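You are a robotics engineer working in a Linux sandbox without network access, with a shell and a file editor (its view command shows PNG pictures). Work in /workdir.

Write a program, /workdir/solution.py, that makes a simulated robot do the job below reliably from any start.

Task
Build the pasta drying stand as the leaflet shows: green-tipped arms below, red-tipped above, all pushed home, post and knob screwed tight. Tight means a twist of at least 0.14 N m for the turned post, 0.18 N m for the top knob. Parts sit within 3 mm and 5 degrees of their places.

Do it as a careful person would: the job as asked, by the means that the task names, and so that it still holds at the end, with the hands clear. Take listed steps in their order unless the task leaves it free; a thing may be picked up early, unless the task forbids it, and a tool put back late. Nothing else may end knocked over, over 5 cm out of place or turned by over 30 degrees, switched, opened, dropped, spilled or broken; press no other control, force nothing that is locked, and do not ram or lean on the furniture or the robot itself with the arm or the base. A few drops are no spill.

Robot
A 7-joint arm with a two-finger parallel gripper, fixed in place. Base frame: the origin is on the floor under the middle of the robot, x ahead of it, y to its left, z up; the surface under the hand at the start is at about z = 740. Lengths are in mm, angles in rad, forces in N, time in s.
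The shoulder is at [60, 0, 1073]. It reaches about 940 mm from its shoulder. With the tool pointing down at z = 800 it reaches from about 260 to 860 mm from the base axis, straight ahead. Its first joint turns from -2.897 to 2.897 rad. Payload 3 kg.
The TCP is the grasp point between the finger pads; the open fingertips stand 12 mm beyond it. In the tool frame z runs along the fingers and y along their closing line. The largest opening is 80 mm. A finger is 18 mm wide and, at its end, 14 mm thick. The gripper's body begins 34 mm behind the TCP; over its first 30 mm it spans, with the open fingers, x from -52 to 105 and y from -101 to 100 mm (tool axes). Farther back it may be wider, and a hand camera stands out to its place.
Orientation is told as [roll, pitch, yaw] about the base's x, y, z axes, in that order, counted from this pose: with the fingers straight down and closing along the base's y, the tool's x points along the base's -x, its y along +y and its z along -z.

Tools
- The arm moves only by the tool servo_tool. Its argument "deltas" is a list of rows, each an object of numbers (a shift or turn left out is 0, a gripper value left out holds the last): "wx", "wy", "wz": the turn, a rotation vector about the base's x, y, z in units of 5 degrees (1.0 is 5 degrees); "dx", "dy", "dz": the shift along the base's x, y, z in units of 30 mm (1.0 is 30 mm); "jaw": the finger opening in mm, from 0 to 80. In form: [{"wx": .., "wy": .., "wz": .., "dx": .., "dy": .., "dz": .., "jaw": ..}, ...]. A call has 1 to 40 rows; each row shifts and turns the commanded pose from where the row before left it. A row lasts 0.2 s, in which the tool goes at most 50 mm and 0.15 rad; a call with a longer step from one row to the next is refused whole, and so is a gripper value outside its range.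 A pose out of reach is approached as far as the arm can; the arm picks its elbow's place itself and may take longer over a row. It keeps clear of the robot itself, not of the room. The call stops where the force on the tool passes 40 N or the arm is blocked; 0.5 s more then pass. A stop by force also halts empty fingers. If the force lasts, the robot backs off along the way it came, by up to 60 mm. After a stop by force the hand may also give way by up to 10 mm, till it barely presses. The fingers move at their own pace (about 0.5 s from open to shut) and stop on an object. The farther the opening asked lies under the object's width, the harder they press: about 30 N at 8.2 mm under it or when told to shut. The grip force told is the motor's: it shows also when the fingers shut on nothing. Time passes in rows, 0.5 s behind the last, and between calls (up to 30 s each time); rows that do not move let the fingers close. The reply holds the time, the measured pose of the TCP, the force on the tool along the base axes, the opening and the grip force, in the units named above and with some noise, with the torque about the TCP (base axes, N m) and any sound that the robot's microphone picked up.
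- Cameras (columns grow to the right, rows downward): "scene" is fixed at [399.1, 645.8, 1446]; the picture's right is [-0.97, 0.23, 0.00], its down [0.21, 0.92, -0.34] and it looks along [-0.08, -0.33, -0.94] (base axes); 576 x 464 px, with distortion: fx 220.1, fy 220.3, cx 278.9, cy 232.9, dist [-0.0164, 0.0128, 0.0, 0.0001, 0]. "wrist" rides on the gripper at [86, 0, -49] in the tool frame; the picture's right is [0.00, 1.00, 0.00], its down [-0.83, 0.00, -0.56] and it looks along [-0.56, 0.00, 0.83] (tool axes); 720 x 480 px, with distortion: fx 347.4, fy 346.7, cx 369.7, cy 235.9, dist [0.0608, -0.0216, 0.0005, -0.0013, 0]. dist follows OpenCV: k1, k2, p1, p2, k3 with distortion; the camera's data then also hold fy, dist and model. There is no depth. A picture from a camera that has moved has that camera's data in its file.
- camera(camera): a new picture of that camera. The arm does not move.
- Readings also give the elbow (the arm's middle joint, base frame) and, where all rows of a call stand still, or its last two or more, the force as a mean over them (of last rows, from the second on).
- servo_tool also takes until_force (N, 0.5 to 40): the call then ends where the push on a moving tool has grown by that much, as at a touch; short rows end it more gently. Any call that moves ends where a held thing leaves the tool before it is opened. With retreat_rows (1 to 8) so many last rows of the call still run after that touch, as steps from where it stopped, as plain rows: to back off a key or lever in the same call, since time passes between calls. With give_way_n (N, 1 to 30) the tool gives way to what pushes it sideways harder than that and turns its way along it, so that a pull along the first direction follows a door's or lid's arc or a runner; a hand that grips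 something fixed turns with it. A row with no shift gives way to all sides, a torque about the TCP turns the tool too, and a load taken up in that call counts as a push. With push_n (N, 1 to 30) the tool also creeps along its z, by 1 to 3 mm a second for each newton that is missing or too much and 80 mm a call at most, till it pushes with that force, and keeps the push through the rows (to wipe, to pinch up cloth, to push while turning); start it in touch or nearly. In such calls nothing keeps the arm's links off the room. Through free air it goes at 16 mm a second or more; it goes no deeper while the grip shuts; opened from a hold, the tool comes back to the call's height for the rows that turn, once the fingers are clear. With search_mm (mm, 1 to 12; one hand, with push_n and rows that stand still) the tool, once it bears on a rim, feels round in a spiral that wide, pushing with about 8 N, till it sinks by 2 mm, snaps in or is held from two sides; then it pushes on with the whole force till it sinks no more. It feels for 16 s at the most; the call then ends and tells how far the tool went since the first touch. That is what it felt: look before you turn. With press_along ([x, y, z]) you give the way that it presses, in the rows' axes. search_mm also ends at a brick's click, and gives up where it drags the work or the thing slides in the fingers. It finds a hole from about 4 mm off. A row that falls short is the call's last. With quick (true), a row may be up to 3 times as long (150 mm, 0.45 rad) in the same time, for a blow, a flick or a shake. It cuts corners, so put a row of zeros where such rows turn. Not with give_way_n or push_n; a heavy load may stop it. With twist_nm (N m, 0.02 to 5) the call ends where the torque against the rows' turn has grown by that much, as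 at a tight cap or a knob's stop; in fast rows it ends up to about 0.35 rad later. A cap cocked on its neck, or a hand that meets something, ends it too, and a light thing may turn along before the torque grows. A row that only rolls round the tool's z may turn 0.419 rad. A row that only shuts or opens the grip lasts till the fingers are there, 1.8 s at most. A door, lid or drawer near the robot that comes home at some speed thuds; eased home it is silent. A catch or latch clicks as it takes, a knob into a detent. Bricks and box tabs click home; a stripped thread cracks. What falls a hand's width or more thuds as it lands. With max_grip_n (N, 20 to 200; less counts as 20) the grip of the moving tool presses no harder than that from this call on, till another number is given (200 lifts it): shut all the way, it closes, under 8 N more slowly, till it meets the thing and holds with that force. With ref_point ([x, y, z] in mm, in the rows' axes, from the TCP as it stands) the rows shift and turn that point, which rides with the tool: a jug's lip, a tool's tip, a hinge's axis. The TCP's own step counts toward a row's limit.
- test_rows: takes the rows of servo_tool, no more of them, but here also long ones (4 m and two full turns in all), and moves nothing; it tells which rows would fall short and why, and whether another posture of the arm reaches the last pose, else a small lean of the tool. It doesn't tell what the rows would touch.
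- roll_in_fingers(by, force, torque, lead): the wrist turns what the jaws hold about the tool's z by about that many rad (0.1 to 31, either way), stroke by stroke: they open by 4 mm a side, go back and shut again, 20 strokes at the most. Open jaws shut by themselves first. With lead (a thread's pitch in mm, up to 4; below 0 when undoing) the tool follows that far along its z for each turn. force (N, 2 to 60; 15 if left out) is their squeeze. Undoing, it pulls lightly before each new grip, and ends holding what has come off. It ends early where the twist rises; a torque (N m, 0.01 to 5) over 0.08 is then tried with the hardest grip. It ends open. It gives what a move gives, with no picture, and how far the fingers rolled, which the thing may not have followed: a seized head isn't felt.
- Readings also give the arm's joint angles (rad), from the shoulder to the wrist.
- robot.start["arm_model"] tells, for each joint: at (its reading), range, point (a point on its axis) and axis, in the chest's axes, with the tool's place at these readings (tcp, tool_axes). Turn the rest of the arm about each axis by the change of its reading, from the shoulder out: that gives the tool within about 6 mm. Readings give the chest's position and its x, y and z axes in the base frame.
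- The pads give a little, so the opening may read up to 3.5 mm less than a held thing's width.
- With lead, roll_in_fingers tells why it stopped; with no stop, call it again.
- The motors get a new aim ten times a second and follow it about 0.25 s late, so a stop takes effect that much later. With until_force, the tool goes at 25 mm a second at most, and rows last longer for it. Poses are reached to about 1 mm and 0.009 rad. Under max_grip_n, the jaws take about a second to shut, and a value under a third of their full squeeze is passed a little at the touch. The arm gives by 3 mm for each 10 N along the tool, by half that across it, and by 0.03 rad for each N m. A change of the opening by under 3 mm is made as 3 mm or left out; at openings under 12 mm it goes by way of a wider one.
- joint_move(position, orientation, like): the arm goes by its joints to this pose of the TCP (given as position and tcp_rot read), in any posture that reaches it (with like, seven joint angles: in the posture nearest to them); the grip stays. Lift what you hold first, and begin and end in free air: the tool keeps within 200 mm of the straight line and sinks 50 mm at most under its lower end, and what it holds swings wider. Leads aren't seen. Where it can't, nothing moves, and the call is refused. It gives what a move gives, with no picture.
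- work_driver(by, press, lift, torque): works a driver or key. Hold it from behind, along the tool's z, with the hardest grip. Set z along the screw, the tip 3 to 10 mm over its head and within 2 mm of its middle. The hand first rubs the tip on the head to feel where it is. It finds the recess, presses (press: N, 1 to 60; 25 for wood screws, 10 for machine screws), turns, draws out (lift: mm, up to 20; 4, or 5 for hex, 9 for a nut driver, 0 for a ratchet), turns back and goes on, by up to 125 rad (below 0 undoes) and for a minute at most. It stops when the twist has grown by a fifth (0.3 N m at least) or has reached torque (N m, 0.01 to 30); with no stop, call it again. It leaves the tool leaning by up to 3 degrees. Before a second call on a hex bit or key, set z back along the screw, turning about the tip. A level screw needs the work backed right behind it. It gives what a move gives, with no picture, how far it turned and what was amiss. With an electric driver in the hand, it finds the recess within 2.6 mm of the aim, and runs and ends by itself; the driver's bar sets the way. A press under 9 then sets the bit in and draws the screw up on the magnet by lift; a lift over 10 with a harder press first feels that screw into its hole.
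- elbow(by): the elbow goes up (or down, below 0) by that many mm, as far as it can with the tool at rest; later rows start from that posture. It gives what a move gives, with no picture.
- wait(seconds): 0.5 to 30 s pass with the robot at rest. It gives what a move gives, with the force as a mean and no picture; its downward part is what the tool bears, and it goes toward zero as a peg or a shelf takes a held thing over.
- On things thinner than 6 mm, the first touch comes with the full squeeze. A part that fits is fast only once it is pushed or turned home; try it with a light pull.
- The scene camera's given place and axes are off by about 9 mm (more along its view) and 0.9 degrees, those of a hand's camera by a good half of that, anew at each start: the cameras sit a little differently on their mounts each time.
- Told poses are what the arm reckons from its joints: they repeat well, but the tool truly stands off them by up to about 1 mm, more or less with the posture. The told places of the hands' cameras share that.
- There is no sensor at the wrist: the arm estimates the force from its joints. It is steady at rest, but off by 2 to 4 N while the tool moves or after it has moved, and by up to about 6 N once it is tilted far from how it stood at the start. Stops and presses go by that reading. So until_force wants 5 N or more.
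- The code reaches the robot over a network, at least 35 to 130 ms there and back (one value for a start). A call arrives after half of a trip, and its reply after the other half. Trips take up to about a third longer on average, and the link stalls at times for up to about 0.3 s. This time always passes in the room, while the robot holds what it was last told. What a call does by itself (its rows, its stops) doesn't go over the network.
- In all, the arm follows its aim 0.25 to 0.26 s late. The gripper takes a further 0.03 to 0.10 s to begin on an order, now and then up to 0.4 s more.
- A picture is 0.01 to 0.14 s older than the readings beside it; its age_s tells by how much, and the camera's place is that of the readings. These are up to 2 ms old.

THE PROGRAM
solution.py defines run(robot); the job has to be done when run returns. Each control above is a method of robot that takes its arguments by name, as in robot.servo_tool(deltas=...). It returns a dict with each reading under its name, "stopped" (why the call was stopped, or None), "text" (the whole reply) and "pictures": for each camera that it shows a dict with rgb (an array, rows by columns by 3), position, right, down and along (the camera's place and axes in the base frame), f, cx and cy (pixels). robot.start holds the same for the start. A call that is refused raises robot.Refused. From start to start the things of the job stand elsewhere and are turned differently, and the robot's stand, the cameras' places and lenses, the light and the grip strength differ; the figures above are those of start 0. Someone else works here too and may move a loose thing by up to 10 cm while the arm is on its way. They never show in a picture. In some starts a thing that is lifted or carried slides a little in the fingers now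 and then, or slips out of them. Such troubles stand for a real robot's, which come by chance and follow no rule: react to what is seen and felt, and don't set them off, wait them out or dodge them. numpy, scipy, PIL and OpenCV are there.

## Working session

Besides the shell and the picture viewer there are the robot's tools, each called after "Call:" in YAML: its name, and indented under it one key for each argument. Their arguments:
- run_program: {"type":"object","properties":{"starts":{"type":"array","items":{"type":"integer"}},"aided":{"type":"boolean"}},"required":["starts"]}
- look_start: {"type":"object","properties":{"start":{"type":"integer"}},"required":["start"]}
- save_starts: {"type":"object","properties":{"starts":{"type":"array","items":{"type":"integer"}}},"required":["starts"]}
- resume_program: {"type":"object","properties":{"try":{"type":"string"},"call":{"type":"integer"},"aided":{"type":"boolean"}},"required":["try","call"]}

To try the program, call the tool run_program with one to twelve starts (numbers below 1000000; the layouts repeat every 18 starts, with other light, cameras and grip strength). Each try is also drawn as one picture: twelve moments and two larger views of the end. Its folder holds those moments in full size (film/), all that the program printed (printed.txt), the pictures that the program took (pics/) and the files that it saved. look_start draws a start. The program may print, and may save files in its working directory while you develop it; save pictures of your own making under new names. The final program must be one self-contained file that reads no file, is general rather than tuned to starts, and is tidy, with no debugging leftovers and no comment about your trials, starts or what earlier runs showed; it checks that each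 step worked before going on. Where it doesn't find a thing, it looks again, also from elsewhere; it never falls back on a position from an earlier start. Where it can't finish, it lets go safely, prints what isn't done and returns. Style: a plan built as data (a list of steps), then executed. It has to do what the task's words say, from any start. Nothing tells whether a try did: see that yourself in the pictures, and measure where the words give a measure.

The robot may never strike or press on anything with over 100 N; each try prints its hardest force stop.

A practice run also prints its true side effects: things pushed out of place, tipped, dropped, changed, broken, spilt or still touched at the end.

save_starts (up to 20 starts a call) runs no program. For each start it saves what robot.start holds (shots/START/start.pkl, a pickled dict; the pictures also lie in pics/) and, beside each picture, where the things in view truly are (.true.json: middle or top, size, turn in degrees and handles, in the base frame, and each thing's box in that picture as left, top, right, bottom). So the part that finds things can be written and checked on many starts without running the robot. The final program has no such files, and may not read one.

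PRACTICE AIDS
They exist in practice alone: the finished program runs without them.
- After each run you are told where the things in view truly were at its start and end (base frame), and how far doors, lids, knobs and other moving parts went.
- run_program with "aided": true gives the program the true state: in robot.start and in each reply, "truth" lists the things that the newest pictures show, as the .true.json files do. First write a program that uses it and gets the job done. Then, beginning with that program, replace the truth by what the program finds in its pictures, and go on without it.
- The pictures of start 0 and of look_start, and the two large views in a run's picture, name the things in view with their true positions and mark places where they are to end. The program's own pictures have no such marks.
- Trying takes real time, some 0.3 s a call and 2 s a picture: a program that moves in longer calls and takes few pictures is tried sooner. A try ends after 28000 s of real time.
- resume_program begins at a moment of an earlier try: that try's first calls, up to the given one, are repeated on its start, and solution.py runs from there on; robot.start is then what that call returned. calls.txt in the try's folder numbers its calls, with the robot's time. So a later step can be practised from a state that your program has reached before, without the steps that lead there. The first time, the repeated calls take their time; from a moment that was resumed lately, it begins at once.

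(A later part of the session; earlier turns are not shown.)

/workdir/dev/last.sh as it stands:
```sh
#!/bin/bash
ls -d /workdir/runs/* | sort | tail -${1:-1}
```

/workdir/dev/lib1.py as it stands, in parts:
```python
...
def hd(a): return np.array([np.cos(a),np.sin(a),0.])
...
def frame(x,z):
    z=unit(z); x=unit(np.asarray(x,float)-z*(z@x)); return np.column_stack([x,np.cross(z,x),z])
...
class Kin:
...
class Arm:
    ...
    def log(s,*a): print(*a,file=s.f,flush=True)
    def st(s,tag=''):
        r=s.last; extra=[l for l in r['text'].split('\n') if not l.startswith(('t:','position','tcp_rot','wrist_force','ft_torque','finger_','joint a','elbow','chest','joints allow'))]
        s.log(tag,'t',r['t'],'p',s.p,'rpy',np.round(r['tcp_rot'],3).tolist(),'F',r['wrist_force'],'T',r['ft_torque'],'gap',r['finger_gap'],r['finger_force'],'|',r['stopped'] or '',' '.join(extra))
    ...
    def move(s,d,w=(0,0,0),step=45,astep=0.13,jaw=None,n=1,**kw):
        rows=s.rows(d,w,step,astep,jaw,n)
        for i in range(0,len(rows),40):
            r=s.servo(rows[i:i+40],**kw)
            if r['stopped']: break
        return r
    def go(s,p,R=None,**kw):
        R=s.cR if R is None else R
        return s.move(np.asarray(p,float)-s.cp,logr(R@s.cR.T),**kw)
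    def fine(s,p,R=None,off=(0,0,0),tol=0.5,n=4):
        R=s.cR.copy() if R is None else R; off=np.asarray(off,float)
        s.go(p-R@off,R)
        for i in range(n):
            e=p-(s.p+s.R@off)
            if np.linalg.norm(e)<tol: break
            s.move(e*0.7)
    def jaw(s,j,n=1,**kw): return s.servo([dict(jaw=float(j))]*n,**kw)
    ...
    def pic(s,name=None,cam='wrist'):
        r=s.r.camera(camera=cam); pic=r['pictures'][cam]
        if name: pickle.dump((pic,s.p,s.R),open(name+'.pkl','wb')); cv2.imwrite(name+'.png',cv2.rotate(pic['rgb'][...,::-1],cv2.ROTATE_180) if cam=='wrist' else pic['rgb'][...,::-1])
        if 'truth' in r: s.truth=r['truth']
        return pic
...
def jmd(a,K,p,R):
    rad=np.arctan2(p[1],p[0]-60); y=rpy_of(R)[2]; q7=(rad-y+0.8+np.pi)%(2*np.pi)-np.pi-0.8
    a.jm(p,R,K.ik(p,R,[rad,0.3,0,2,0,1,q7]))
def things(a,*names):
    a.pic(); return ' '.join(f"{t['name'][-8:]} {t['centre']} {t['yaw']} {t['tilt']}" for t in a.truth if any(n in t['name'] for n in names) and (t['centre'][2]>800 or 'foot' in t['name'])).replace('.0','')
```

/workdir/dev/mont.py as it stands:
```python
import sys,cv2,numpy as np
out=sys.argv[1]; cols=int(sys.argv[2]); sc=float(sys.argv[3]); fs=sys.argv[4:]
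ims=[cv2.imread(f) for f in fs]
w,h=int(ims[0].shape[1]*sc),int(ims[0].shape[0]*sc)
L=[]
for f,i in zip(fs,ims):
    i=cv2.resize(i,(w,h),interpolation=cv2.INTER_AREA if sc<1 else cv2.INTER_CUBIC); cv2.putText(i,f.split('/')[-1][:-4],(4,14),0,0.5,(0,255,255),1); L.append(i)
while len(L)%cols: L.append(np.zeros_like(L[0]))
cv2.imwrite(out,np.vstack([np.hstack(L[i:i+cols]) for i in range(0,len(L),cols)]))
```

Call:
resume_program:
  try: "011_start3"
  call: 139
  aided: true

```text
start 3: the program ran to its end; ended at 433 s after 54 calls; force stops 0; side effects: pasta long is still touched; picture: runs/012_start3/film.png
truly, at the start (base frame, mm): marble foot middle [236.0, 553.0, 758.0], turned -33.0 degrees; arm hub middle [479.0, 428.0, 768.0], turned 169.0 degrees; long green-tipped arm middle [121.0, 819.0, 764.0], turned -45.0 degrees; long green-tipped arm middle [151.0, 789.0, 764.0], turned -45.0 degrees; long green-tipped arm middle [181.0, 759.0, 764.0], turned -45.0 degrees; long green-tipped arm middle [211.0, 730.0, 764.0], turned -45.0 degrees; short red-tipped arm middle [588.0, 352.0, 764.0], turned -45.0 degrees; short red-tipped arm middle [618.0, 323.0, 764.0], turned -45.0 degrees; short red-tipped arm middle [648.0, 293.0, 764.0], turned -45.0 degrees; short red-tipped arm middle [677.0, 263.0, 764.0], turned -45.0 degrees; turned post middle [416.0, 662.0, 758.0], turned -85.0 degrees; top knob middle [364.0, 365.0, 757.0], turned 55.0 degrees
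truly, at the end (base frame, mm): marble foot middle [245.0, 551.0, 758.0], turned -49.0 degrees; arm hub middle [245.0, 551.0, 935.0], turned 149.0 degrees; long green-tipped arm middle [121.0, 819.0, 764.0], turned -45.0 degrees; long green-tipped arm middle [151.0, 789.0, 764.0], turned -45.0 degrees; long green-tipped arm middle [181.0, 759.0, 764.0], turned -45.0 degrees; long green-tipped arm middle [154.0, 607.0, 920.0], turned 58.0 degrees; short red-tipped arm middle [588.0, 352.0, 764.0], turned -45.0 degrees; short red-tipped arm middle [618.0, 323.0, 764.0], turned -45.0 degrees; short red-tipped arm middle [648.0, 293.0, 764.0], turned -45.0 degrees; short red-tipped arm middle [677.0, 263.0, 764.0], turned -45.0 degrees; turned post middle [245.0, 551.0, 869.0], turned -43.0 degrees; top knob middle [245.0, 551.0, 980.0], turned 28.0 degrees
```

```bash
cd /workdir; d=$(dev/last.sh); cat $d/log.txt; grep -c . $d/calls.txt; python3 dev/mont.py dev/m.png 2 1 $d/a0.png $d/a2.png $d/a3.png $d/a4.png
```

```text
shut t 400.8 p [211.1 729.8 763.8] rpy [0.002, 0.002, -2.356] F [-0.8, 0.7, 1.0] T [-0.01, 0.03, -0.01] gap 10.9 28.0 |  mean force: [-0.75, 0.72, 1.01]
before t 413.3 p [114.5 632.7 920.9] rpy [0.0, -0.003, -0.555] F [-0.2, 0.9, 0.2] T [0.0, 0.27, -0.16] gap 10.9 28.2 |  
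near t 417.3 p [132.2 620.7 921.3] rpy [0.002, -0.002, -0.555] F [0.5, 0.4, 0.4] T [0.0, 0.11, -0.03] gap 10.9 28.0 |  
ble foot [232, 559, 758] -49 0 arm hub [232, 559, 935] 148 0 pped arm [133, 621, 921] 58 90
1.2 [-0.3 -0.1 -1.5] [-0.02  0.15 -0.02] ble foot [232, 559, 758] -49 0 arm hub [232, 559, 935] 148 0 pped arm [135, 620, 921] 58 90 []
-0.8 [ 0.   0.2 -1.6] [-0.12  0.13 -0.02] ble foot [232, 559, 758] -49 0 arm hub [232, 559, 935] 148 0 pped arm [137, 619, 921] 58 90 []
-1.4 [ 1.6  0.3 -1.7] [-0.15  0.14  0.  ] ble foot [232, 559, 758] -49 0 arm hub [232, 559, 935] 148 0 pped arm [137, 618, 921] 58 90 []
-2.3 [ 4.6  0.4 -2.1] [-0.15  0.16  0.03] ble foot [232, 559, 758] -49 0 arm hub [232, 559, 935] 148 0 pped arm [138, 618, 921] 58 90 []
-3.4 [ 6.3  0.7 -2.2] [-0.16  0.14  0.06] ble foot [232, 559, 758] -49 0 arm hub [233, 559, 935] 148 0 pped arm [139, 617, 921] 58 90 []
-5.1 [ 7.3 -0.  -2.8] [-0.22 -0.03  0.01] ble foot [232, 559, 759] -49 0 arm hub [234, 559, 936] 148 1 pped arm [140, 616, 922] 58 90 []
-7.1 [ 7.7  0.4 -3.1] [-0.33 -0.05  0.02] ble foot [233, 559, 759] -49 1 arm hub [236, 558, 937] 148 1 pped arm [142, 615, 922] 58 90 []
-9.0 [ 7.4  0.5 -2. ] [-0.26  0.01  0.04] ble foot [234, 558, 759] -49 1 arm hub [236, 557, 936] 149 1 pped arm [143, 614, 922] 58 90 []
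-10.1 [ 8.   0.  -2.7] [-0.24 -0.08  0.03] ble foot [234, 558, 760] -49 1 arm hub [238, 556, 937] 149 1 pped arm [145, 613, 923] 58 90 []
-12.7 [ 7.3  0.6 -0.6] [-0.27 -0.04  0.  ] ble foot [237, 557, 759] -49 1 arm hub [239, 555, 936] 148 1 pped arm [147, 612, 922] 58 91 []
-14.9 [ 7.4  0.5 -2. ] [-0.22  0.02 -0.01] ble foot [238, 555, 759] -49 1 arm hub [240, 554, 936] 149 1 pped arm [148, 611, 922] 58 91 []
-16.5 [ 7.3 -0.  -1.4] [-0.18 -0.06  0.  ] ble foot [239, 554, 759] -49 1 arm hub [242, 553, 936] 149 1 pped arm [150, 610, 922] 58 91 []
-18.4 [ 7.7 -0.2 -1.9] [-0.21 -0.11 -0.01] ble foot [241, 554, 759] -49 1 arm hub [243, 553, 936] 149 1 pped arm [151, 609, 922] 58 91 []
-21.9 [ 5.8 -0.1  0.1] [-0.13 -0.03  0.  ] ble foot [245, 551, 758] -49 0 arm hub [245, 551, 935] 149 0 pped arm [154, 607, 920] 58 91 []
193
```

View /workdir/dev/m.png

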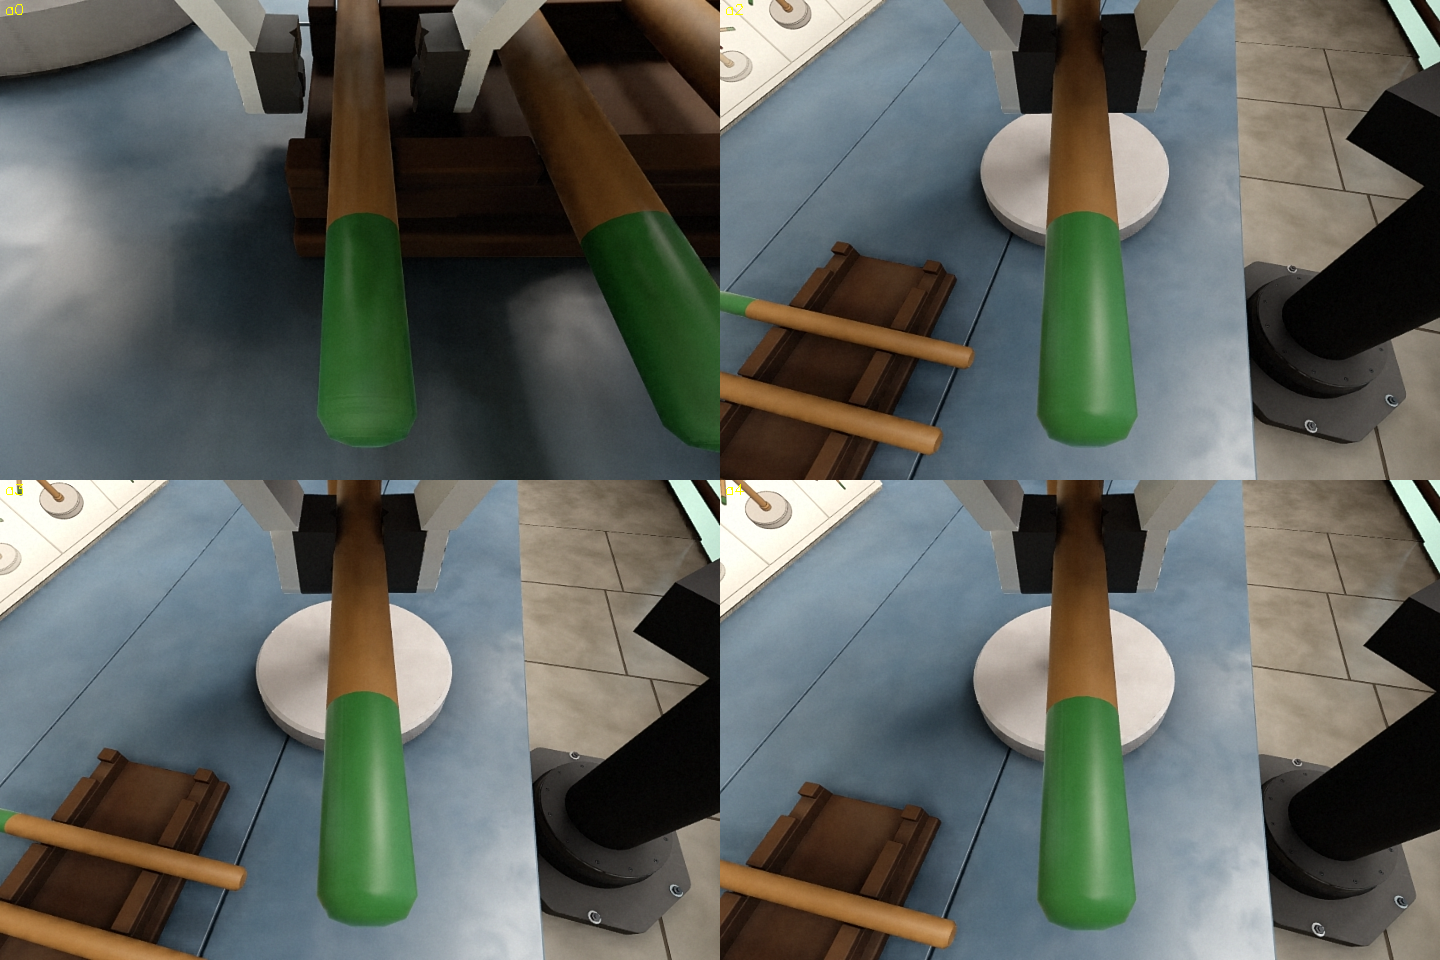

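```bash
cd /workdir; d=$(dev/last.sh); sed -n '155,168p' $d/calls.txt | tr '\n' ';'; cat dev/lib1.py > solution.py; cat >> solution.py <<'E'
def run(robot):
    a=Arm(robot)
    hub=np.array([232.3,559,907.]); u=hd(np.radians(148)); R=frame(u,-UP); H=hub+[0,0,14]; v=np.cross(UP,u)
    for dv,dz in ((0,-1),(0,1),(1,0),(-1,0),(0,0)):
        a.fine(H+u*(114+2)+v*dv+UP*dz,R); a.log('--- offset',dv,dz); F0=a.F
        for i in range(10):
            a.move(-u*1.5,n=2); f=(a.F-F0)
            a.log(np.array([(a.p-H)@u-114,(a.p-H)@v,(a.p-H)[2]]).round(1),np.array([f@u,f@v,f[2]]).round(1))
            if f@u>5: break
        a.log(things(a,'foot','hub','arm'))
        for i in range(3):
            a.move(u*3,n=2); f=(a.F-F0); a.log('   back',np.array([(a.p-H)@u-114,(a.p-H)@v,(a.p-H)[2]]).round(1),np.array([f@u,f@v,f[2]]).round(1))
        a.move(u*10); a.log(things(a,'foot','hub','arm'))
E
```

```text
155 412.5 s servo_tool;156 413.3 s servo_tool;157 413.4 s camera;158 414.2 s servo_tool;159 415.0 s servo_tool;160 415.8 s servo_tool;161 416.5 s servo_tool;162 417.3 s servo_tool;163 417.4 s camera;164 417.5 s camera;165 418.5 s servo_tool;166 418.5 s camera;167 419.5 s servo_tool;168 419.6 s camera;
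```

Call:
resume_program:
  try: "012_start3"
  call: 162
  aided: true

```text
start 3: the program ran to its end; ended at 480 s after 77 calls; force stops 0; side effects: pasta long is still touched; picture: runs/013_start3/film.png
truly, at the start (base frame, mm): marble foot middle [236.0, 553.0, 758.0], turned -33.0 degrees; arm hub middle [479.0, 428.0, 768.0], turned 169.0 degrees; long green-tipped arm middle [121.0, 819.0, 764.0], turned -45.0 degrees; long green-tipped arm middle [151.0, 789.0, 764.0], turned -45.0 degrees; long green-tipped arm middle [181.0, 759.0, 764.0], turned -45.0 degrees; long green-tipped arm middle [211.0, 730.0, 764.0], turned -45.0 degrees; short red-tipped arm middle [588.0, 352.0, 764.0], turned -45.0 degrees; short red-tipped arm middle [618.0, 323.0, 764.0], turned -45.0 degrees; short red-tipped arm middle [648.0, 293.0, 764.0], turned -45.0 degrees; short red-tipped arm middle [677.0, 263.0, 764.0], turned -45.0 degrees; turned post middle [416.0, 662.0, 758.0], turned -85.0 degrees; top knob middle [364.0, 365.0, 757.0], turned 55.0 degrees
truly, at the end (base frame, mm): marble foot middle [232.0, 558.0, 758.0], turned -48.0 degrees; arm hub middle [232.0, 558.0, 935.0], turned 149.0 degrees; long green-tipped arm middle [121.0, 819.0, 764.0], turned -45.0 degrees; long green-tipped arm middle [151.0, 789.0, 764.0], turned -45.0 degrees; long green-tipped arm middle [181.0, 759.0, 764.0], turned -45.0 degrees; long green-tipped arm middle [123.0, 626.0, 921.0], turned 58.0 degrees; short red-tipped arm middle [588.0, 352.0, 764.0], turned -45.0 degrees; short red-tipped arm middle [618.0, 323.0, 764.0], turned -45.0 degrees; short red-tipped arm middle [648.0, 293.0, 764.0], turned -45.0 degrees; short red-tipped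 arm middle [677.0, 263.0, 764.0], turned -45.0 degrees; turned post middle [232.0, 558.0, 869.0], turned -42.0 degrees; top knob middle [232.0, 558.0, 980.0], turned 29.0 degrees
```

```bash
cd /workdir; d=$(dev/last.sh); cat $d/log.txt
```

```text
--- offset 0 -1
[ 1.2 -0.4 -1.3] [ 0.3 -0.1 -0.3]
[ 0.1 -0.4 -1.2] [1.4 0.  0.4]
[-0.9  0.3 -0.7] [ 3.7 -1.1  2.1]
[-2.9  0.1 -1. ] [ 5.  -0.8  1.1]
[-2.9  0.3 -0.8] [ 6.1 -0.9  0. ]
ble foot [232, 559, 758] -49 0 arm hub [232, 559, 935] 148 0 pped arm [138, 618, 920] 58 90
   back [-2.6  0.  -1. ] [-0.1 -0.6  0.1]
   back [ 1.4  0.5 -1.1] [ 0.3 -2.2 -0.1]
   back [ 3.6  0.6 -1.3] [-0.4 -1.9 -0.6]
ble foot [232, 559, 758] -49 0 arm hub [232, 559, 935] 148 0 pped arm [124, 627, 920] 58 90
--- offset 0 1
[1.2 0.2 1.4] [ 0.5 -0.   0.3]
[-0.2  0.2  1. ] [2.  0.4 0. ]
[-1.8  0.3  0.2] [ 2.9  0.3 -0.8]
[-2.2  0.   0.5] [ 3.5  0.2 -1.5]
[-2.2  0.   0.4] [ 5.   0.2 -1. ]
[-3.9  0.2  0.6] [ 6.   0.6 -0.9]
ble foot [232, 559, 759] -49 0 arm hub [234, 559, 936] 148 0 pped arm [139, 617, 922] 58 90
   back [-3.1  0.2  0.4] [ 3.3  0.2 -1.7]
   back [-2.7 -0.   0.3] [-2.9  0.5 -2. ]
   back [2.6 0.2 1.4] [-1.  -0.4 -1.5]
ble foot [232, 559, 758] -49 0 arm hub [232, 559, 935] 148 0 pped arm [125, 625, 922] 58 90
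--- offset 1 0
[0.8 1.8 0.2] [-0.2 -0.7  0.7]
[-0.5  1.7  0.1] [-0.7 -1.4  1.4]
[-1.6  1.   0.3] [ 1.1 -1.6  0.9]
[-1.6  1.1  0.3] [ 3.7 -1.6  0.9]
[-2.5  2.2  0.4] [ 3.9 -1.6  0.8]
[-3.3  2.8  0.6] [ 4.6 -0.6  0.7]
[-4.9  2.4  1. ] [ 4.8 -1.3  1.3]
[-6.5  2.2  1.4] [ 5.7 -1.3  1.5]
ble foot [232, 557, 759] -48 1 arm hub [234, 556, 936] 150 1 pped arm [141, 614, 923] 58 90
   back [-4.3  2.4  0.2] [ 4.2 -1.5  0.2]
   back [-3.8  1.9 -0.1] [-2.7 -0.6  1.2]
   back [-0.6  1.8  0.7] [-1.4  0.1  1.3]
ble foot [232, 557, 758] -48 0 arm hub [232, 558, 935] 150 0 pped arm [127, 623, 921] 58 90
--- offset -1 0
[ 1.2 -0.5 -0.4] [0.8 0.2 0. ]
[-0.3 -0.5 -0.2] [3.  0.6 0.2]
[-1.1  0.1  0.1] [4.2 1.  0.6]
[-1.7  0.6  0.4] [5.5 0.8 0.7]
ble foot [232, 557, 758] -48 0 arm hub [232, 558, 935] 150 0 pped arm [137, 618, 921] 57 90
   back [-0.7 -0.5  0.4] [ 2.5 -0.2  0.6]
   back [ 2.7 -0.4  0.4] [ 0.7 -0.7  0.2]
   back [ 5.1 -0.1  0.1] [ 0.3 -1.5  0.6]
ble foot [232, 557, 758] -48 0 arm hub [232, 558, 935] 150 0 pped arm [123, 628, 921] 58 90
--- offset 0 0
[ 0.8 -0.2 -0.5] [0.2 0.2 0. ]
[-0.5 -0.2 -0.6] [0.1 0.6 0.2]
[-1.5  0.5 -0.5] [0.6 1.7 0.9]
[-2.   0.9 -0.2] [4.4 1.5 0.8]
[-2.6  1.   0. ] [5.6 1.1 0.5]
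ble foot [232, 558, 758] -48 0 arm hub [232, 558, 935] 149 0 pped arm [138, 617, 921] 58 90
   back [-2.2  0.3 -0.4] [0.1 2.1 0. ]
   back [ 1.1  0.8 -0.1] [-2.6 -0.7 -0.1]
   back [ 4.3  0.1 -0.5] [-2.6 -0.2  0.8]
ble foot [232, 558, 758] -48 0 arm hub [232, 558, 935] 149 0 pped arm [123, 626, 921] 58 90
```

```bash
cd /workdir; cat dev/lib1.py > solution.py; cat >> solution.py <<'E'
def run(robot):
    a=Arm(robot)
    hub=np.array([232.3,559,907.]); u=hd(np.radians(148)); R=frame(u,-UP); H=hub+[0,0,14]; v=np.cross(UP,u)
    F0=a.F
    def L(tag=''):
        f=a.F-F0; a.pic(); T={t['name'][-3:]:t for t in a.truth if t['centre'][2]>800 or 'foot' in t['name']}
        d=114-(np.array(T['arm']['centre'])-T['hub']['centre'])@u
        a.log(tag,np.array([(a.p-H)@u-114,(a.p-H)@v,(a.p-H)[2]]).round(1),np.array([f@u,f@v,f[2]]).round(1),'Tv',round(a.T@v,2),'depth',round(d,1),'foot',T['oot']['centre'],T['oot']['tilt'],'arm z',T['arm']['centre'][2],T['arm']['tilt'],[l for l in a.last['text'].split('\n') if 'sound' in l or 'click' in l])
    a.move(-u*11,n=4); L('in')
    a.move(-u*3,n=2); L('in')
    for i in range(4): a.move(-UP*1.5,n=2); L('down')
    for i in range(12): a.move(-u*2-UP*0.3,n=2); L('push')
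    a.move(u*4+UP*6,n=2); L('ease'); a.jaw(30); L('open'); a.move(UP*100); L('up'); a.pic('a1')
E
```

```text
(no output)
```

Call:
resume_program:
  try: "012_start3"
  call: 162
  aided: true

```text
start 3: the program ran to its end; ended at 441 s after 43 calls; force stops 0; side effects: none; picture: runs/014_start3/film.png
truly, at the start (base frame, mm): marble foot middle [236.0, 553.0, 758.0], turned -33.0 degrees; arm hub middle [479.0, 428.0, 768.0], turned 169.0 degrees; long green-tipped arm middle [121.0, 819.0, 764.0], turned -45.0 degrees; long green-tipped arm middle [151.0, 789.0, 764.0], turned -45.0 degrees; long green-tipped arm middle [181.0, 759.0, 764.0], turned -45.0 degrees; long green-tipped arm middle [211.0, 730.0, 764.0], turned -45.0 degrees; short red-tipped arm middle [588.0, 352.0, 764.0], turned -45.0 degrees; short red-tipped arm middle [618.0, 323.0, 764.0], turned -45.0 degrees; short red-tipped arm middle [648.0, 293.0, 764.0], turned -45.0 degrees; short red-tipped arm middle [677.0, 263.0, 764.0], turned -45.0 degrees; turned post middle [416.0, 662.0, 758.0], turned -85.0 degrees; top knob middle [364.0, 365.0, 757.0], turned 55.0 degrees
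truly, at the end (base frame, mm): marble foot middle [251.0, 547.0, 758.0], turned -49.0 degrees; arm hub middle [251.0, 547.0, 935.0], turned 149.0 degrees; long green-tipped arm middle [121.0, 819.0, 764.0], turned -45.0 degrees; long green-tipped arm middle [151.0, 789.0, 764.0], turned -45.0 degrees; long green-tipped arm middle [181.0, 759.0, 764.0], turned -45.0 degrees; long green-tipped arm middle [160.0, 603.0, 917.0], turned 58.0 degrees; short red-tipped arm middle [588.0, 352.0, 764.0], turned -45.0 degrees; short red-tipped arm middle [618.0, 323.0, 764.0], turned -45.0 degrees; short red-tipped arm middle [648.0, 293.0, 764.0], turned -45.0 degrees; short red-tipped arm middle [677.0, 263.0, 764.0], turned -45.0 degrees; turned post middle [251.0, 547.0, 869.0], turned -42.0 degrees; top knob middle [251.0, 547.0, 980.0], turned 29.0 degrees
```

```bash
cd /workdir; d=$(dev/last.sh); cat $d/log.txt
```

```text
in [-4.5  1.2  0.6] [7.4 0.2 0.1] Tv 0.05 depth 3.5 foot [232.0, 559.0, 759.0] 0 arm z 922.0 90 []
in [-7.1  1.1  1.5] [ 8.4 -0.2  1.5] Tv 0.18 depth 3.5 foot [233.0, 559.0, 759.0] 1 arm z 923.0 90 []
down [-8.   1.1 -0.5] [ 7.1 -0.3  1. ] Tv 0.03 depth 4.9 foot [234.0, 558.0, 759.0] 1 arm z 921.0 91 []
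down [-7.2  1.2 -1.4] [ 7.1 -0.2  2.4] Tv 0.1 depth 4.6 foot [233.0, 558.0, 759.0] 0 arm z 920.0 91 []
down [-7.3  1.3 -3.5] [7.3 0.3 2.2] Tv 0.12 depth 5.5 foot [233.0, 558.0, 758.0] 0 arm z 918.0 93 []
down [-8.2  0.8 -6.3] [6.9 1.1 1.8] Tv 0.08 depth 5.5 foot [235.0, 557.0, 758.0] 0 arm z 915.0 94 []
push [-9.   1.1 -5.8] [7.9 0.3 2.4] Tv 0.15 depth 5.8 foot [235.0, 557.0, 758.0] 0 arm z 915.0 94 []
push [-10.9   1.   -5.3] [ 8.3 -0.4  2.3] Tv 0.18 depth 5.8 foot [235.0, 557.0, 759.0] 1 arm z 916.0 95 []
push [-14.2   0.8  -7.2] [ 6.9 -0.9 -1. ] Tv -0.08 depth 6.3 foot [239.0, 555.0, 758.0] 0 arm z 914.0 95 []
push [-15.2   0.9  -6.6] [ 7.9 -0.9 -0.2] Tv 0.06 depth 5.8 foot [239.0, 555.0, 759.0] 0 arm z 915.0 95 []
push [-16.9   0.7  -6.3] [ 7.6 -0.5  0.8] Tv 0.11 depth 5.8 foot [239.0, 555.0, 759.0] 1 arm z 915.0 95 []
push [-20.4   1.2  -8.3] [ 6.1  0.6 -1.6] Tv -0.03 depth 5.8 foot [244.0, 551.0, 758.0] 0 arm z 913.0 96 []
push [-21.1   1.4  -7.9] [6.9 0.7 0.1] Tv -0.01 depth 7.2 foot [244.0, 551.0, 758.0] 0 arm z 913.0 96 []
push [-22.5   1.5  -7.4] [7.1 0.3 0.6] Tv 0.03 depth 6.6 foot [244.0, 551.0, 759.0] 1 arm z 914.0 96 []
push [-24.5   1.1  -7.2] [ 8.1 -0.5  1.3] Tv 0.19 depth 6.6 foot [244.0, 551.0, 760.0] 1 arm z 914.0 97 []
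push [-26.7   1.   -7.3] [ 7.7 -0.3  1.8] Tv 0.05 depth 6.6 foot [244.0, 551.0, 760.0] 2 arm z 914.0 97 []
push [-29.7   1.   -9.5] [4.8 0.4 0.7] Tv -0.14 depth 7.2 foot [251.0, 547.0, 758.0] 0 arm z 912.0 97 []
push [-30.8   1.4  -9.2] [5.5 0.3 0.9] Tv -0.1 depth 7.2 foot [251.0, 547.0, 758.0] 0 arm z 912.0 97 []
ease [-29.6   0.8  -3.7] [ 1.6  1.1 -2.1] Tv -0.17 depth 7.2 foot [251.0, 547.0, 758.0] 0 arm z 917.0 93 []
open [-29.7   0.9  -2.8] [0.5 1.  0. ] Tv -0.01 depth 7.2 foot [251.0, 547.0, 758.0] 0 arm z 917.0 93 []
up [-29.4   0.4  97.1] [ 0.1  0.8 -0.9] Tv 0.0 depth 7.2 foot [251.0, 547.0, 758.0] 0 arm z 917.0 93 []
```

```bash
cd /workdir
python3 - <<'E'
s=open('/workdir/solution.py').read()
s=s[:s.index("    a.move(-u*11,n=4)")]+'''    a.move(-u*10,n=4); L('in')
    sg=1; ang=0
    for i in range(8):
        w=np.radians(25*sg-ang); ang=25*sg; sg=-sg
        a.move(-u*2.5,u*w,astep=0.1); L('twist')
    a.move([0,0,0],-u*np.radians(ang),astep=0.1); L('twist')
    a.move(u*3,n=2); L('ease'); a.jaw(30); L('open'); a.move(UP*100); L('up'); a.pic('a1')
'''
open('/workdir/solution.py','w').write(s)
E
```

```text
(no output)
```

Call:
resume_program:
  try: "012_start3"
  call: 162
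  aided: true

```text
start 3: the program ran to its end; ended at 443 s after 27 calls; force stops 0; side effects: none; picture: runs/015_start3/film.png
truly, at the start (base frame, mm): marble foot middle [236.0, 553.0, 758.0], turned -33.0 degrees; arm hub middle [479.0, 428.0, 768.0], turned 169.0 degrees; long green-tipped arm middle [121.0, 819.0, 764.0], turned -45.0 degrees; long green-tipped arm middle [151.0, 789.0, 764.0], turned -45.0 degrees; long green-tipped arm middle [181.0, 759.0, 764.0], turned -45.0 degrees; long green-tipped arm middle [211.0, 730.0, 764.0], turned -45.0 degrees; short red-tipped arm middle [588.0, 352.0, 764.0], turned -45.0 degrees; short red-tipped arm middle [618.0, 323.0, 764.0], turned -45.0 degrees; short red-tipped arm middle [648.0, 293.0, 764.0], turned -45.0 degrees; short red-tipped arm middle [677.0, 263.0, 764.0], turned -45.0 degrees; turned post middle [416.0, 662.0, 758.0], turned -85.0 degrees; top knob middle [364.0, 365.0, 757.0], turned 55.0 degrees
truly, at the end (base frame, mm): marble foot middle [233.0, 559.0, 758.0], turned -50.0 degrees; arm hub middle [233.0, 559.0, 935.0], turned 148.0 degrees; long green-tipped arm middle [121.0, 819.0, 764.0], turned -45.0 degrees; long green-tipped arm middle [151.0, 789.0, 764.0], turned -45.0 degrees; long green-tipped arm middle [181.0, 759.0, 764.0], turned -45.0 degrees; long green-tipped arm middle [155.0, 609.0, 921.0], turned 58.0 degrees; short red-tipped arm middle [588.0, 352.0, 764.0], turned -45.0 degrees; short red-tipped arm middle [618.0, 323.0, 764.0], turned -45.0 degrees; short red-tipped arm middle [648.0, 293.0, 764.0], turned -45.0 degrees; short red-tipped arm middle [677.0, 263.0, 764.0], turned -45.0 degrees; turned post middle [233.0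, 559.0, 869.0], turned -43.0 degrees; top knob middle [233.0, 559.0, 980.0], turned 28.0 degrees
```

```bash
cd /workdir; d=$(dev/last.sh); cat $d/log.txt
```

```text
in [-3.3  0.6  0.4] [7.  0.7 1. ] Tv -0.08 depth 3.5 foot [232.0, 559.0, 758.0] 0 arm z 922.0 90 []
twist [-6.3  1.2  0.7] [ 6.7 -0.2 -1.5] Tv 0.15 depth 6.6 foot [232.0, 558.0, 758.0] 0 arm z 922.0 90 []
twist [-9.2  0.5  0. ] [1.9 1.1 0.6] Tv -0.18 depth 9.4 foot [233.0, 559.0, 758.0] 0 arm z 921.0 90 []
twist [-11.9   0.8   0.4] [ 6.6 -0.8 -1. ] Tv 0.15 depth 11.3 foot [233.0, 559.0, 758.0] 0 arm z 921.0 90 []
twist [-14.   -0.2   0.1] [ 3.6  0.8 -0.4] Tv -0.13 depth 13.8 foot [233.0, 559.0, 758.0] 0 arm z 921.0 90 []
twist [-15.7   0.2   0.2] [7.5 0.5 0.2] Tv 0.25 depth 15.2 foot [233.0, 559.0, 758.0] 0 arm z 921.0 90 []
twist [-18.2  -0.5   0.3] [1.3 1.7 0.5] Tv -0.29 depth 17.8 foot [233.0, 559.0, 758.0] 0 arm z 921.0 90 []
twist [-19.8  -0.4   0. ] [ 6.3 -0.1 -0.8] Tv -0.0 depth 19.7 foot [233.0, 559.0, 758.0] 0 arm z 921.0 90 []
twist [-22.2  -0.7   0. ] [3.6 2.5 1.3] Tv 0.01 depth 21.4 foot [233.0, 559.0, 758.0] 0 arm z 921.0 90 []
twist [-22.2  -0.8  -0.1] [ 4.7  0.4 -1.1] Tv -0.04 depth 21.4 foot [233.0, 559.0, 758.0] 0 arm z 921.0 90 []
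ease [-21.9  -0.9  -0.3] [-2.1  0.1 -0.7] Tv -0.01 depth 21.4 foot [233.0, 559.0, 758.0] 0 arm z 921.0 90 []
open [-20.   -0.7  -0.2] [ 0.5 -0.8  0. ] Tv -0.06 depth 21.4 foot [233.0, 559.0, 758.0] 0 arm z 921.0 90 []
up [-20.7   0.   99.6] [ 1.1 -0.6 -1.5] Tv -0.05 depth 21.4 foot [233.0, 559.0, 758.0] 0 arm z 921.0 90 []
```

```bash
cd /workdir
d=$(dev/last.sh); tail -12 $d/calls.txt | tr '\n' ';'; cat dev/lib1.py > solution.py; cat >> solution.py <<'E'
def run(robot):
    a=Arm(robot); K=Kin(pickle.load(open('/workdir/shots/3/start.pkl','rb')))
    hub=np.array([232.3,559,907.]); u=hd(np.radians(148)); H=hub+[0,0,14]; v=np.cross(UP,u)
    F0=a.F; name='long'; half=114
    def L(tag=''):
        f=a.F-F0; a.pic(); T={t['name'][:4]:t for t in a.truth if t['centre'][2]>800 or 'foot' in t['name']}
        d=half-(np.array(T[name]['centre'])-T['arm ']['centre'])@u
        a.log(tag,np.array([(a.p-H)@u-114,(a.p-H)@v,(a.p-H)[2]]).round(1),np.array([f@u,f@v,f[2]]).round(1),'Tu',round(a.T@u,2),'depth',round(d,1),'foot',T['marb']['centre'],T['marb']['tilt'],'arm z',T[name]['centre'][2],T[name]['tilt'],[l for l in a.last['text'].split('\n') if 'sound' in l or 'click' in l])
    def twist(n,feed,amp):
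        sg=1; ang=0
        for i in range(n):
            w=np.radians(amp*sg-ang); ang=amp*sg; sg=-sg
            a.move(-u*feed,u*w,astep=0.14); L('twist')
        a.move([0,0,0],-u*np.radians(ang),astep=0.14); L('twist')
        a.move(u*2,n=2); L('ease'); a.jaw(30); L('open'); a.move(UP*130); L('up')
    a.move(-u*10,n=4); L('in'); twist(11,2.5,25); a.pic('a1')
    arm=np.array([588,352,764.]); R=frame(hd(np.radians(45)),-UP); g=arm+hd(np.radians(45))*20
    jmd(a,K,g+[0,0,290],R); a.go(g+[0,0,50],jaw=30); a.fine(g,R); a.pic('a0'); a.jaw(0); a.st('shut')
    a.move([0,0,290]); u=hd(np.radians(148+45)); v=np.cross(UP,u); R=frame(u,-UP)
    H=np.array([t['centre'] for t in a.truth if 'hub' in t['name']][0])+[0,0,10]; name='shor'; half=94
    p=H+u*(114+15); jmd(a,K,p+[0,0,110],R); a.fine(p,R); a.fine(H+u*(114+3),R); F0=a.F; a.pic('a2')
    a.move(-u*9,n=4); L('in'); twist(14,2,18); a.pic('a3'); a.pic('s','scene')
E
```

```text
178 435.4 s camera;179 437.8 s servo_tool;180 437.8 s camera;181 439.4 s servo_tool;182 439.5 s camera;183 440.5 s servo_tool;184 440.5 s camera;185 441.5 s servo_tool;186 441.6 s camera;187 442.8 s servo_tool;188 442.9 s camera;189 442.9 s camera;
```

Call:
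resume_program:
  try: "012_start3"
  call: 162
  aided: true

```text
start 3: the program ran to its end; ended at 503 s after 87 calls; force stops 0; side effects: none; picture: runs/016_start3/film.png
truly, at the start (base frame, mm): marble foot middle [236.0, 553.0, 758.0], turned -33.0 degrees; arm hub middle [479.0, 428.0, 768.0], turned 169.0 degrees; long green-tipped arm middle [121.0, 819.0, 764.0], turned -45.0 degrees; long green-tipped arm middle [151.0, 789.0, 764.0], turned -45.0 degrees; long green-tipped arm middle [181.0, 759.0, 764.0], turned -45.0 degrees; long green-tipped arm middle [211.0, 730.0, 764.0], turned -45.0 degrees; short red-tipped arm middle [588.0, 352.0, 764.0], turned -45.0 degrees; short red-tipped arm middle [618.0, 323.0, 764.0], turned -45.0 degrees; short red-tipped arm middle [648.0, 293.0, 764.0], turned -45.0 degrees; short red-tipped arm middle [677.0, 263.0, 764.0], turned -45.0 degrees; turned post middle [416.0, 662.0, 758.0], turned -85.0 degrees; top knob middle [364.0, 365.0, 757.0], turned 55.0 degrees
truly, at the end (base frame, mm): marble foot middle [246.0, 555.0, 758.0], turned -50.0 degrees; arm hub middle [246.0, 555.0, 935.0], turned 148.0 degrees; long green-tipped arm middle [121.0, 819.0, 764.0], turned -45.0 degrees; long green-tipped arm middle [151.0, 789.0, 764.0], turned -45.0 degrees; long green-tipped arm middle [181.0, 759.0, 764.0], turned -45.0 degrees; long green-tipped arm middle [167.0, 604.0, 920.0], turned 58.0 degrees; short red-tipped arm middle [175.0, 539.0, 943.0], turned 103.0 degrees; short red-tipped arm middle [618.0, 323.0, 764.0], turned -45.0 degrees; short red-tipped arm middle [648.0, 293.0, 764.0], turned -45.0 degrees; short red-tipped arm middle [677.0, 263.0, 764.0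], turned -45.0 degrees; turned post middle [246.0, 555.0, 869.0], turned -43.0 degrees; top knob middle [246.0, 555.0, 980.0], turned 28.0 degrees
```

```bash
cd /workdir; d=$(dev/last.sh); cat $d/log.txt | cut -c1-150;  python3 dev/mont.py dev/m.png 2 0.9 $d/a1.png $d/a2.png $d/a3.png $d/s.png
```

```text
in [-3.8  0.7  0.5] [7.3 0.9 0.2] Tu 0.17 depth 3.5 foot [232.0, 559.0, 758.0] 0 arm z 922.0 90 []
twist [-6.2  1.6  0.7] [ 7.4 -0.8 -1.6] Tu 0.36 depth 5.8 foot [232.0, 558.0, 758.0] 0 arm z 922.0 90 []
twist [-9.5  0.5 -0.1] [ 2.7 -0.3  1. ] Tu -0.03 depth 9.4 foot [233.0, 559.0, 758.0] 0 arm z 921.0 90 []
twist [-12.4   0.5  -0.1] [6.6 0.1 0. ] Tu 0.14 depth 12.1 foot [233.0, 558.0, 758.0] 0 arm z 921.0 90 []
twist [-15.    0.7  -0.1] [ 3.1 -0.2  0.5] Tu -0.04 depth 14.4 foot [233.0, 559.0, 758.0] 0 arm z 921.0 90 []
twist [-17.4   0.5   0. ] [ 5.1  0.6 -0.3] Tu 0.18 depth 16.6 foot [233.0, 558.0, 758.0] 0 arm z 921.0 90 []
twist [-20.3   0.6  -0.1] [ 2.9  0.4 -0.1] Tu -0.09 depth 19.3 foot [233.0, 558.0, 758.0] 0 arm z 921.0 90 []
twist [-22.5   0.7   0.2] [ 5.7 -0.  -1. ] Tu 0.17 depth 21.0 foot [233.0, 558.0, 758.0] 0 arm z 921.0 90 []
twist [-26.    0.5  -0.1] [3.5 1.8 1.3] Tu 0.11 depth 21.0 foot [236.0, 557.0, 758.0] 0 arm z 921.0 90 []
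twist [-27.1   1.3   0.6] [ 8.6 -1.   1.8] Tu 0.14 depth 21.6 foot [236.0, 556.0, 758.0] 0 arm z 922.0 90 []
twist [-29.3   1.1  -0.1] [ 5.8 -0.   0.9] Tu 0.11 depth 21.0 foot [238.0, 555.0, 758.0] 0 arm z 921.0 90 []
twist [-31.7   1.5   1. ] [10.  -1.8  1.6] Tu 0.29 depth 21.0 foot [239.0, 554.0, 759.0] 0 arm z 922.0 90 []
twist [-32.7   1.6  -0.3] [ 5.8 -0.4 -1. ] Tu 0.11 depth 21.0 foot [241.0, 553.0, 758.0] 0 arm z 920.0 91 []
ease [-32.6   1.6  -0.4] [ 2.  -0.4  0.1] Tu 0.09 depth 21.0 foot [241.0, 553.0, 758.0] 0 arm z 920.0 91 []
open [-32.7   1.3  -0.5] [ 1.   1.2 -0.3] Tu -0.1 depth 21.9 foot [241.0, 553.0, 758.0] 0 arm z 920.0 91 []
up [-32.1   0.9 130.2] [ 0.9  0.9 -1.1] Tu -0.08 depth 21.9 foot [241.0, 553.0, 758.0] 0 arm z 920.0 91 []
shut t 458.7 p [602.2 365.9 763.9] rpy [0.002, 0.0, -2.358] F [-0.8, 0.3, 0.6] T [0.01, -0.03, -0.04] gap 10.9 28.0 |  mean force: [-0.78, 0.57, 0.87]
in [-6.   0.5  0. ] [ 1.5 -1.4  0.1] Tu 0.21 depth 5.7 foot [241.0, 553.0, 758.0] 0 arm z 945.0 90 []
twist [-8.3  0.5  0.1] [-1.2 -1.7 -0.2] Tu 0.2 depth 7.7 foot [241.0, 553.0, 758.0] 0 arm z 945.0 90 []
twist [-10.2   0.7   0.2] [0.5 0.8 0.8] Tu -0.11 depth 8.9 foot [241.0, 553.0, 758.0] 0 arm z 945.0 90 []
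twist [-11.9   0.9   1.1] [-0.9 -3.2 -1.6] Tu 0.1 depth 10.8 foot [241.0, 553.0, 758.0] 0 arm z 946.0 90 []
twist [-14.5   0.3   0. ] [ 1.5 -0.7  0.3] Tu 0.14 depth 14.0 foot [241.0, 553.0, 758.0] 0 arm z 945.0 90 []
twist [-16.2  -0.    0.6] [-0.5 -0.3 -1.6] Tu 0.02 depth 14.9 foot [241.0, 553.0, 758.0] 0 arm z 946.0 90 []
twist [-18.7   0.4   0.4] [ 0.4 -0.4  0.3] Tu -0.09 depth 18.1 foot [241.0, 553.0, 758.0] 0 arm z 945.0 90 []
twist [-20.9   0.4   0.1] [ 0.2 -2.7 -0.5] Tu 0.25 depth 20.0 foot [241.0, 553.0, 758.0] 0 arm z 945.0 90 []
twist [-21.8   0.3   0.2] [1.1 0.9 0.7] Tu -0.13 depth 21.2 foot [241.0, 553.0, 758.0] 0 arm z 945.0 90 []
twist [-23.3   0.4   0.4] [ 4.5 -1.1 -0.9] Tu 0.13 depth 21.2 foot [241.0, 553.0, 758.0] 0 arm z 945.0 90 []
twist [-23.8  -0.4   0.1] [7.2 0.8 1.8] Tu 0.02 depth 22.2 foot [240.0, 554.0, 758.0] 0 arm z 945.0 90 []
twist [-26.6   0.2   0.9] [ 5.1 -1.7  0.1] Tu 0.04 depth 21.0 foot [241.0, 553.0, 759.0] 1 arm z 946.0 91 []
twist [-27.   -0.9   0.4] [ 8.7 -0.1  3. ] Tu -0.06 depth 22.2 foot [242.0, 554.0, 759.0] 1 arm z 946.0 91 []
twist [-30.7   0.9   0.8] [ 5.6 -0.2 -0.5] Tu 0.15 depth 21.0 foot [245.0, 553.0, 759.0] 1 arm z 946.0 91 []
twist [-31.3  -0.8   0.1] [ 8.  -0.9  3.3] Tu -0.01 depth 21.0 foot [246.0, 555.0, 759.0] 1 arm z 946.0 91 []
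twist [-32.1  -0.2   0. ] [ 6.4 -1.   1.1] Tu 0.08 depth 21.0 foot [246.0, 555.0, 759.0] 1 arm z 946.0 91 []
ease [-30.8  -0.4  -0.4] [ 5.8 -1.1  0.5] Tu 0.12 depth 22.0 foot [246.0, 555.0, 758.0] 0 arm z 945.0 91 []
open [-29.5  -0.4  -1.1] [-0.3  0.3 -0.4] Tu -0.1 depth 21.2 foot [246.0, 555.0, 758.0] 0 arm z 943.0 92 []
up [-32.5  -0.  130.6] [ 1.  -0.   0.1] Tu -0.02 depth 21.2 foot [246.0, 555.0, 758.0] 0 arm z 943.0 92 []
```

View /workdir/dev/m.png

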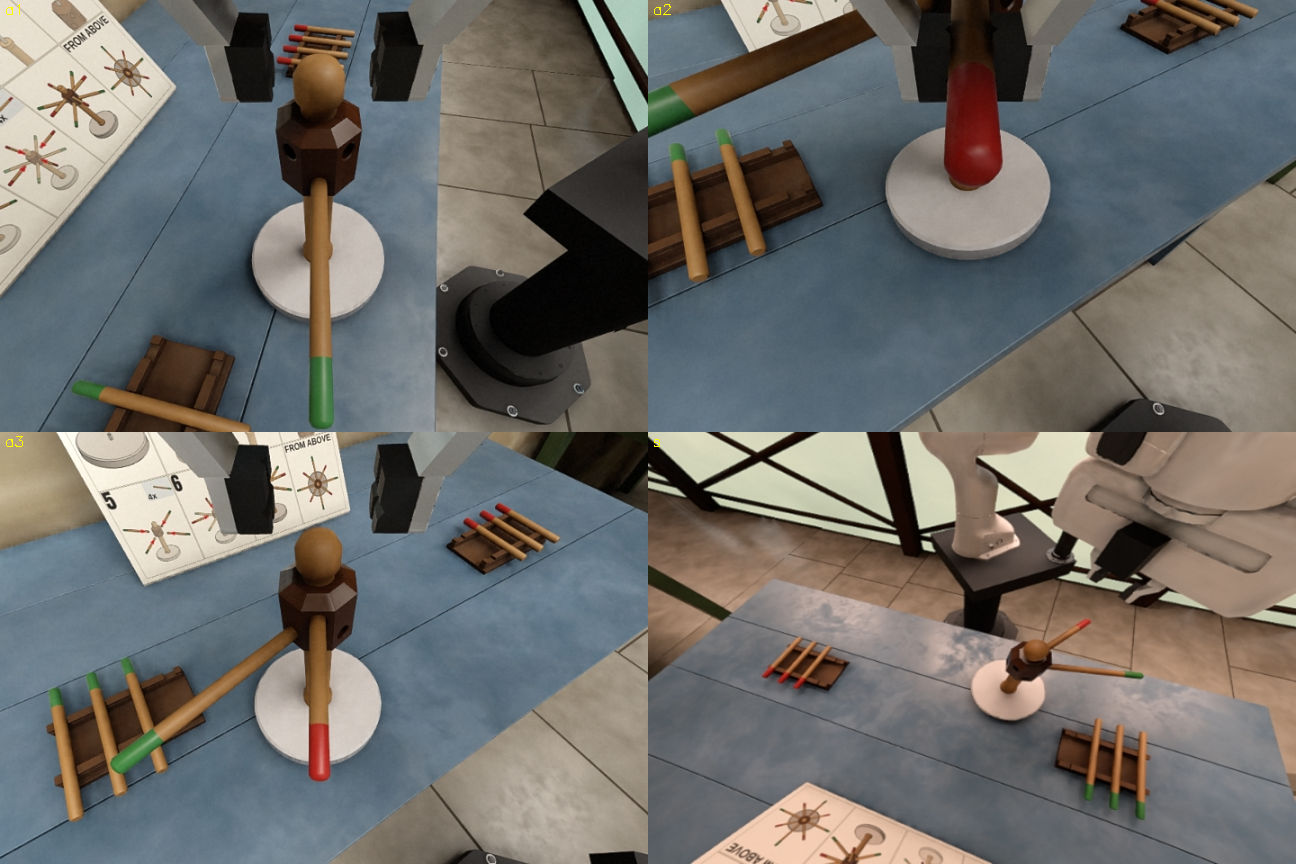

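```bash
cd /workdir
cat dev/lib1.py > solution.py; cat >> solution.py <<'E'
def run(robot):
    a=Arm(robot); K=Kin(pickle.load(open('/workdir/shots/3/start.pkl','rb')))
    foot=np.array([235.3,549,762.]); rad=np.arctan2(foot[1],foot[0]-60)
    def yaws():
        a.pic(); return ' '.join(f"{t['name'][-4:]} {t['centre']} {t['yaw']}" for t in a.truth if 'foot' in t['name'] or 'post' in t['name']).replace('.0','')
    a.jaw(60); a.move([0,0,90])
    psi=rad-np.radians(55); R=frame(UP,hd(psi)); g=foot+[0,0,95]; p=g-hd(psi)*100+[0,0,60]
    jmd(a,K,p+[0,0,120],frame(hd(psi),-UP)); a.log(a.q)
    a.go(p+[0,0,120],R,jaw=80); a.go(p,R); a.log(a.q); a.go(g-hd(psi)*100); a.pic('t0'); a.fine(g,R); a.st('at'); a.log(a.q)
    a.move([0,0,0],[0,0,0.1]); 
    for i in range(6): a.move([0,0,0],[0,0,-np.radians(6)],n=2); a.log('free',a.F,a.T)
    a.move([0,0,0],[0,0,np.radians(36)]); a.move([0,0,0],[0,0,-0.1]); a.fine(g,R)
    a.jaw(0); a.st('shut'); a.move([0,0,-3],n=2); a.st('press'); a.log(yaws())
    for i in range(8): a.move([0,0,0],[0,0,-np.radians(6)],n=2); a.log('turn',a.F,a.T,yaws())
    a.jaw(50); a.st('open'); a.log(a.q)
    a.fine(g); a.jaw(0); a.move([70,-70,2],step=8); a.st('drag'); a.log(yaws()); a.jaw(80); a.move(-a.R[:,2]*80); a.pic('s','scene'); a.log(a.q); pickle.dump(a.q,open('q.pkl','wb'))
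E
```

```text
(no output)
```

Call:
resume_program:
  try: "007_start3"
  call: 42
  aided: true

```text
start 3: the program ran to its end; ended at 189 s after 51 calls; force stops 0; side effects: none; picture: runs/017_start3/film.png
truly, at the start (base frame, mm): marble foot middle [236.0, 553.0, 758.0], turned -33.0 degrees; arm hub middle [479.0, 428.0, 768.0], turned 169.0 degrees; long green-tipped arm middle [121.0, 819.0, 764.0], turned -45.0 degrees; long green-tipped arm middle [151.0, 789.0, 764.0], turned -45.0 degrees; long green-tipped arm middle [181.0, 759.0, 764.0], turned -45.0 degrees; long green-tipped arm middle [211.0, 730.0, 764.0], turned -45.0 degrees; short red-tipped arm middle [588.0, 352.0, 764.0], turned -45.0 degrees; short red-tipped arm middle [618.0, 323.0, 764.0], turned -45.0 degrees; short red-tipped arm middle [648.0, 293.0, 764.0], turned -45.0 degrees; short red-tipped arm middle [677.0, 263.0, 764.0], turned -45.0 degrees; turned post middle [416.0, 662.0, 758.0], turned -85.0 degrees; top knob middle [364.0, 365.0, 757.0], turned 55.0 degrees
truly, at the end (base frame, mm): marble foot middle [302.0, 481.0, 758.0], turned -39.0 degrees; arm hub middle [479.0, 428.0, 768.0], turned 169.0 degrees; long green-tipped arm middle [121.0, 819.0, 764.0], turned -45.0 degrees; long green-tipped arm middle [151.0, 789.0, 764.0], turned -45.0 degrees; long green-tipped arm middle [181.0, 759.0, 764.0], turned -45.0 degrees; long green-tipped arm middle [211.0, 730.0, 764.0], turned -45.0 degrees; short red-tipped arm middle [588.0, 352.0, 764.0], turned -45.0 degrees; short red-tipped arm middle [618.0, 323.0, 764.0], turned -45.0 degrees; short red-tipped arm middle [648.0, 293.0, 764.0], turned -45.0 degrees; short red-tipped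 arm middle [677.0, 263.0, 764.0], turned -45.0 degrees; turned post middle [302.0, 481.0, 869.0], turned -33.0 degrees; top knob middle [364.0, 365.0, 757.0], turned 55.0 degrees
```

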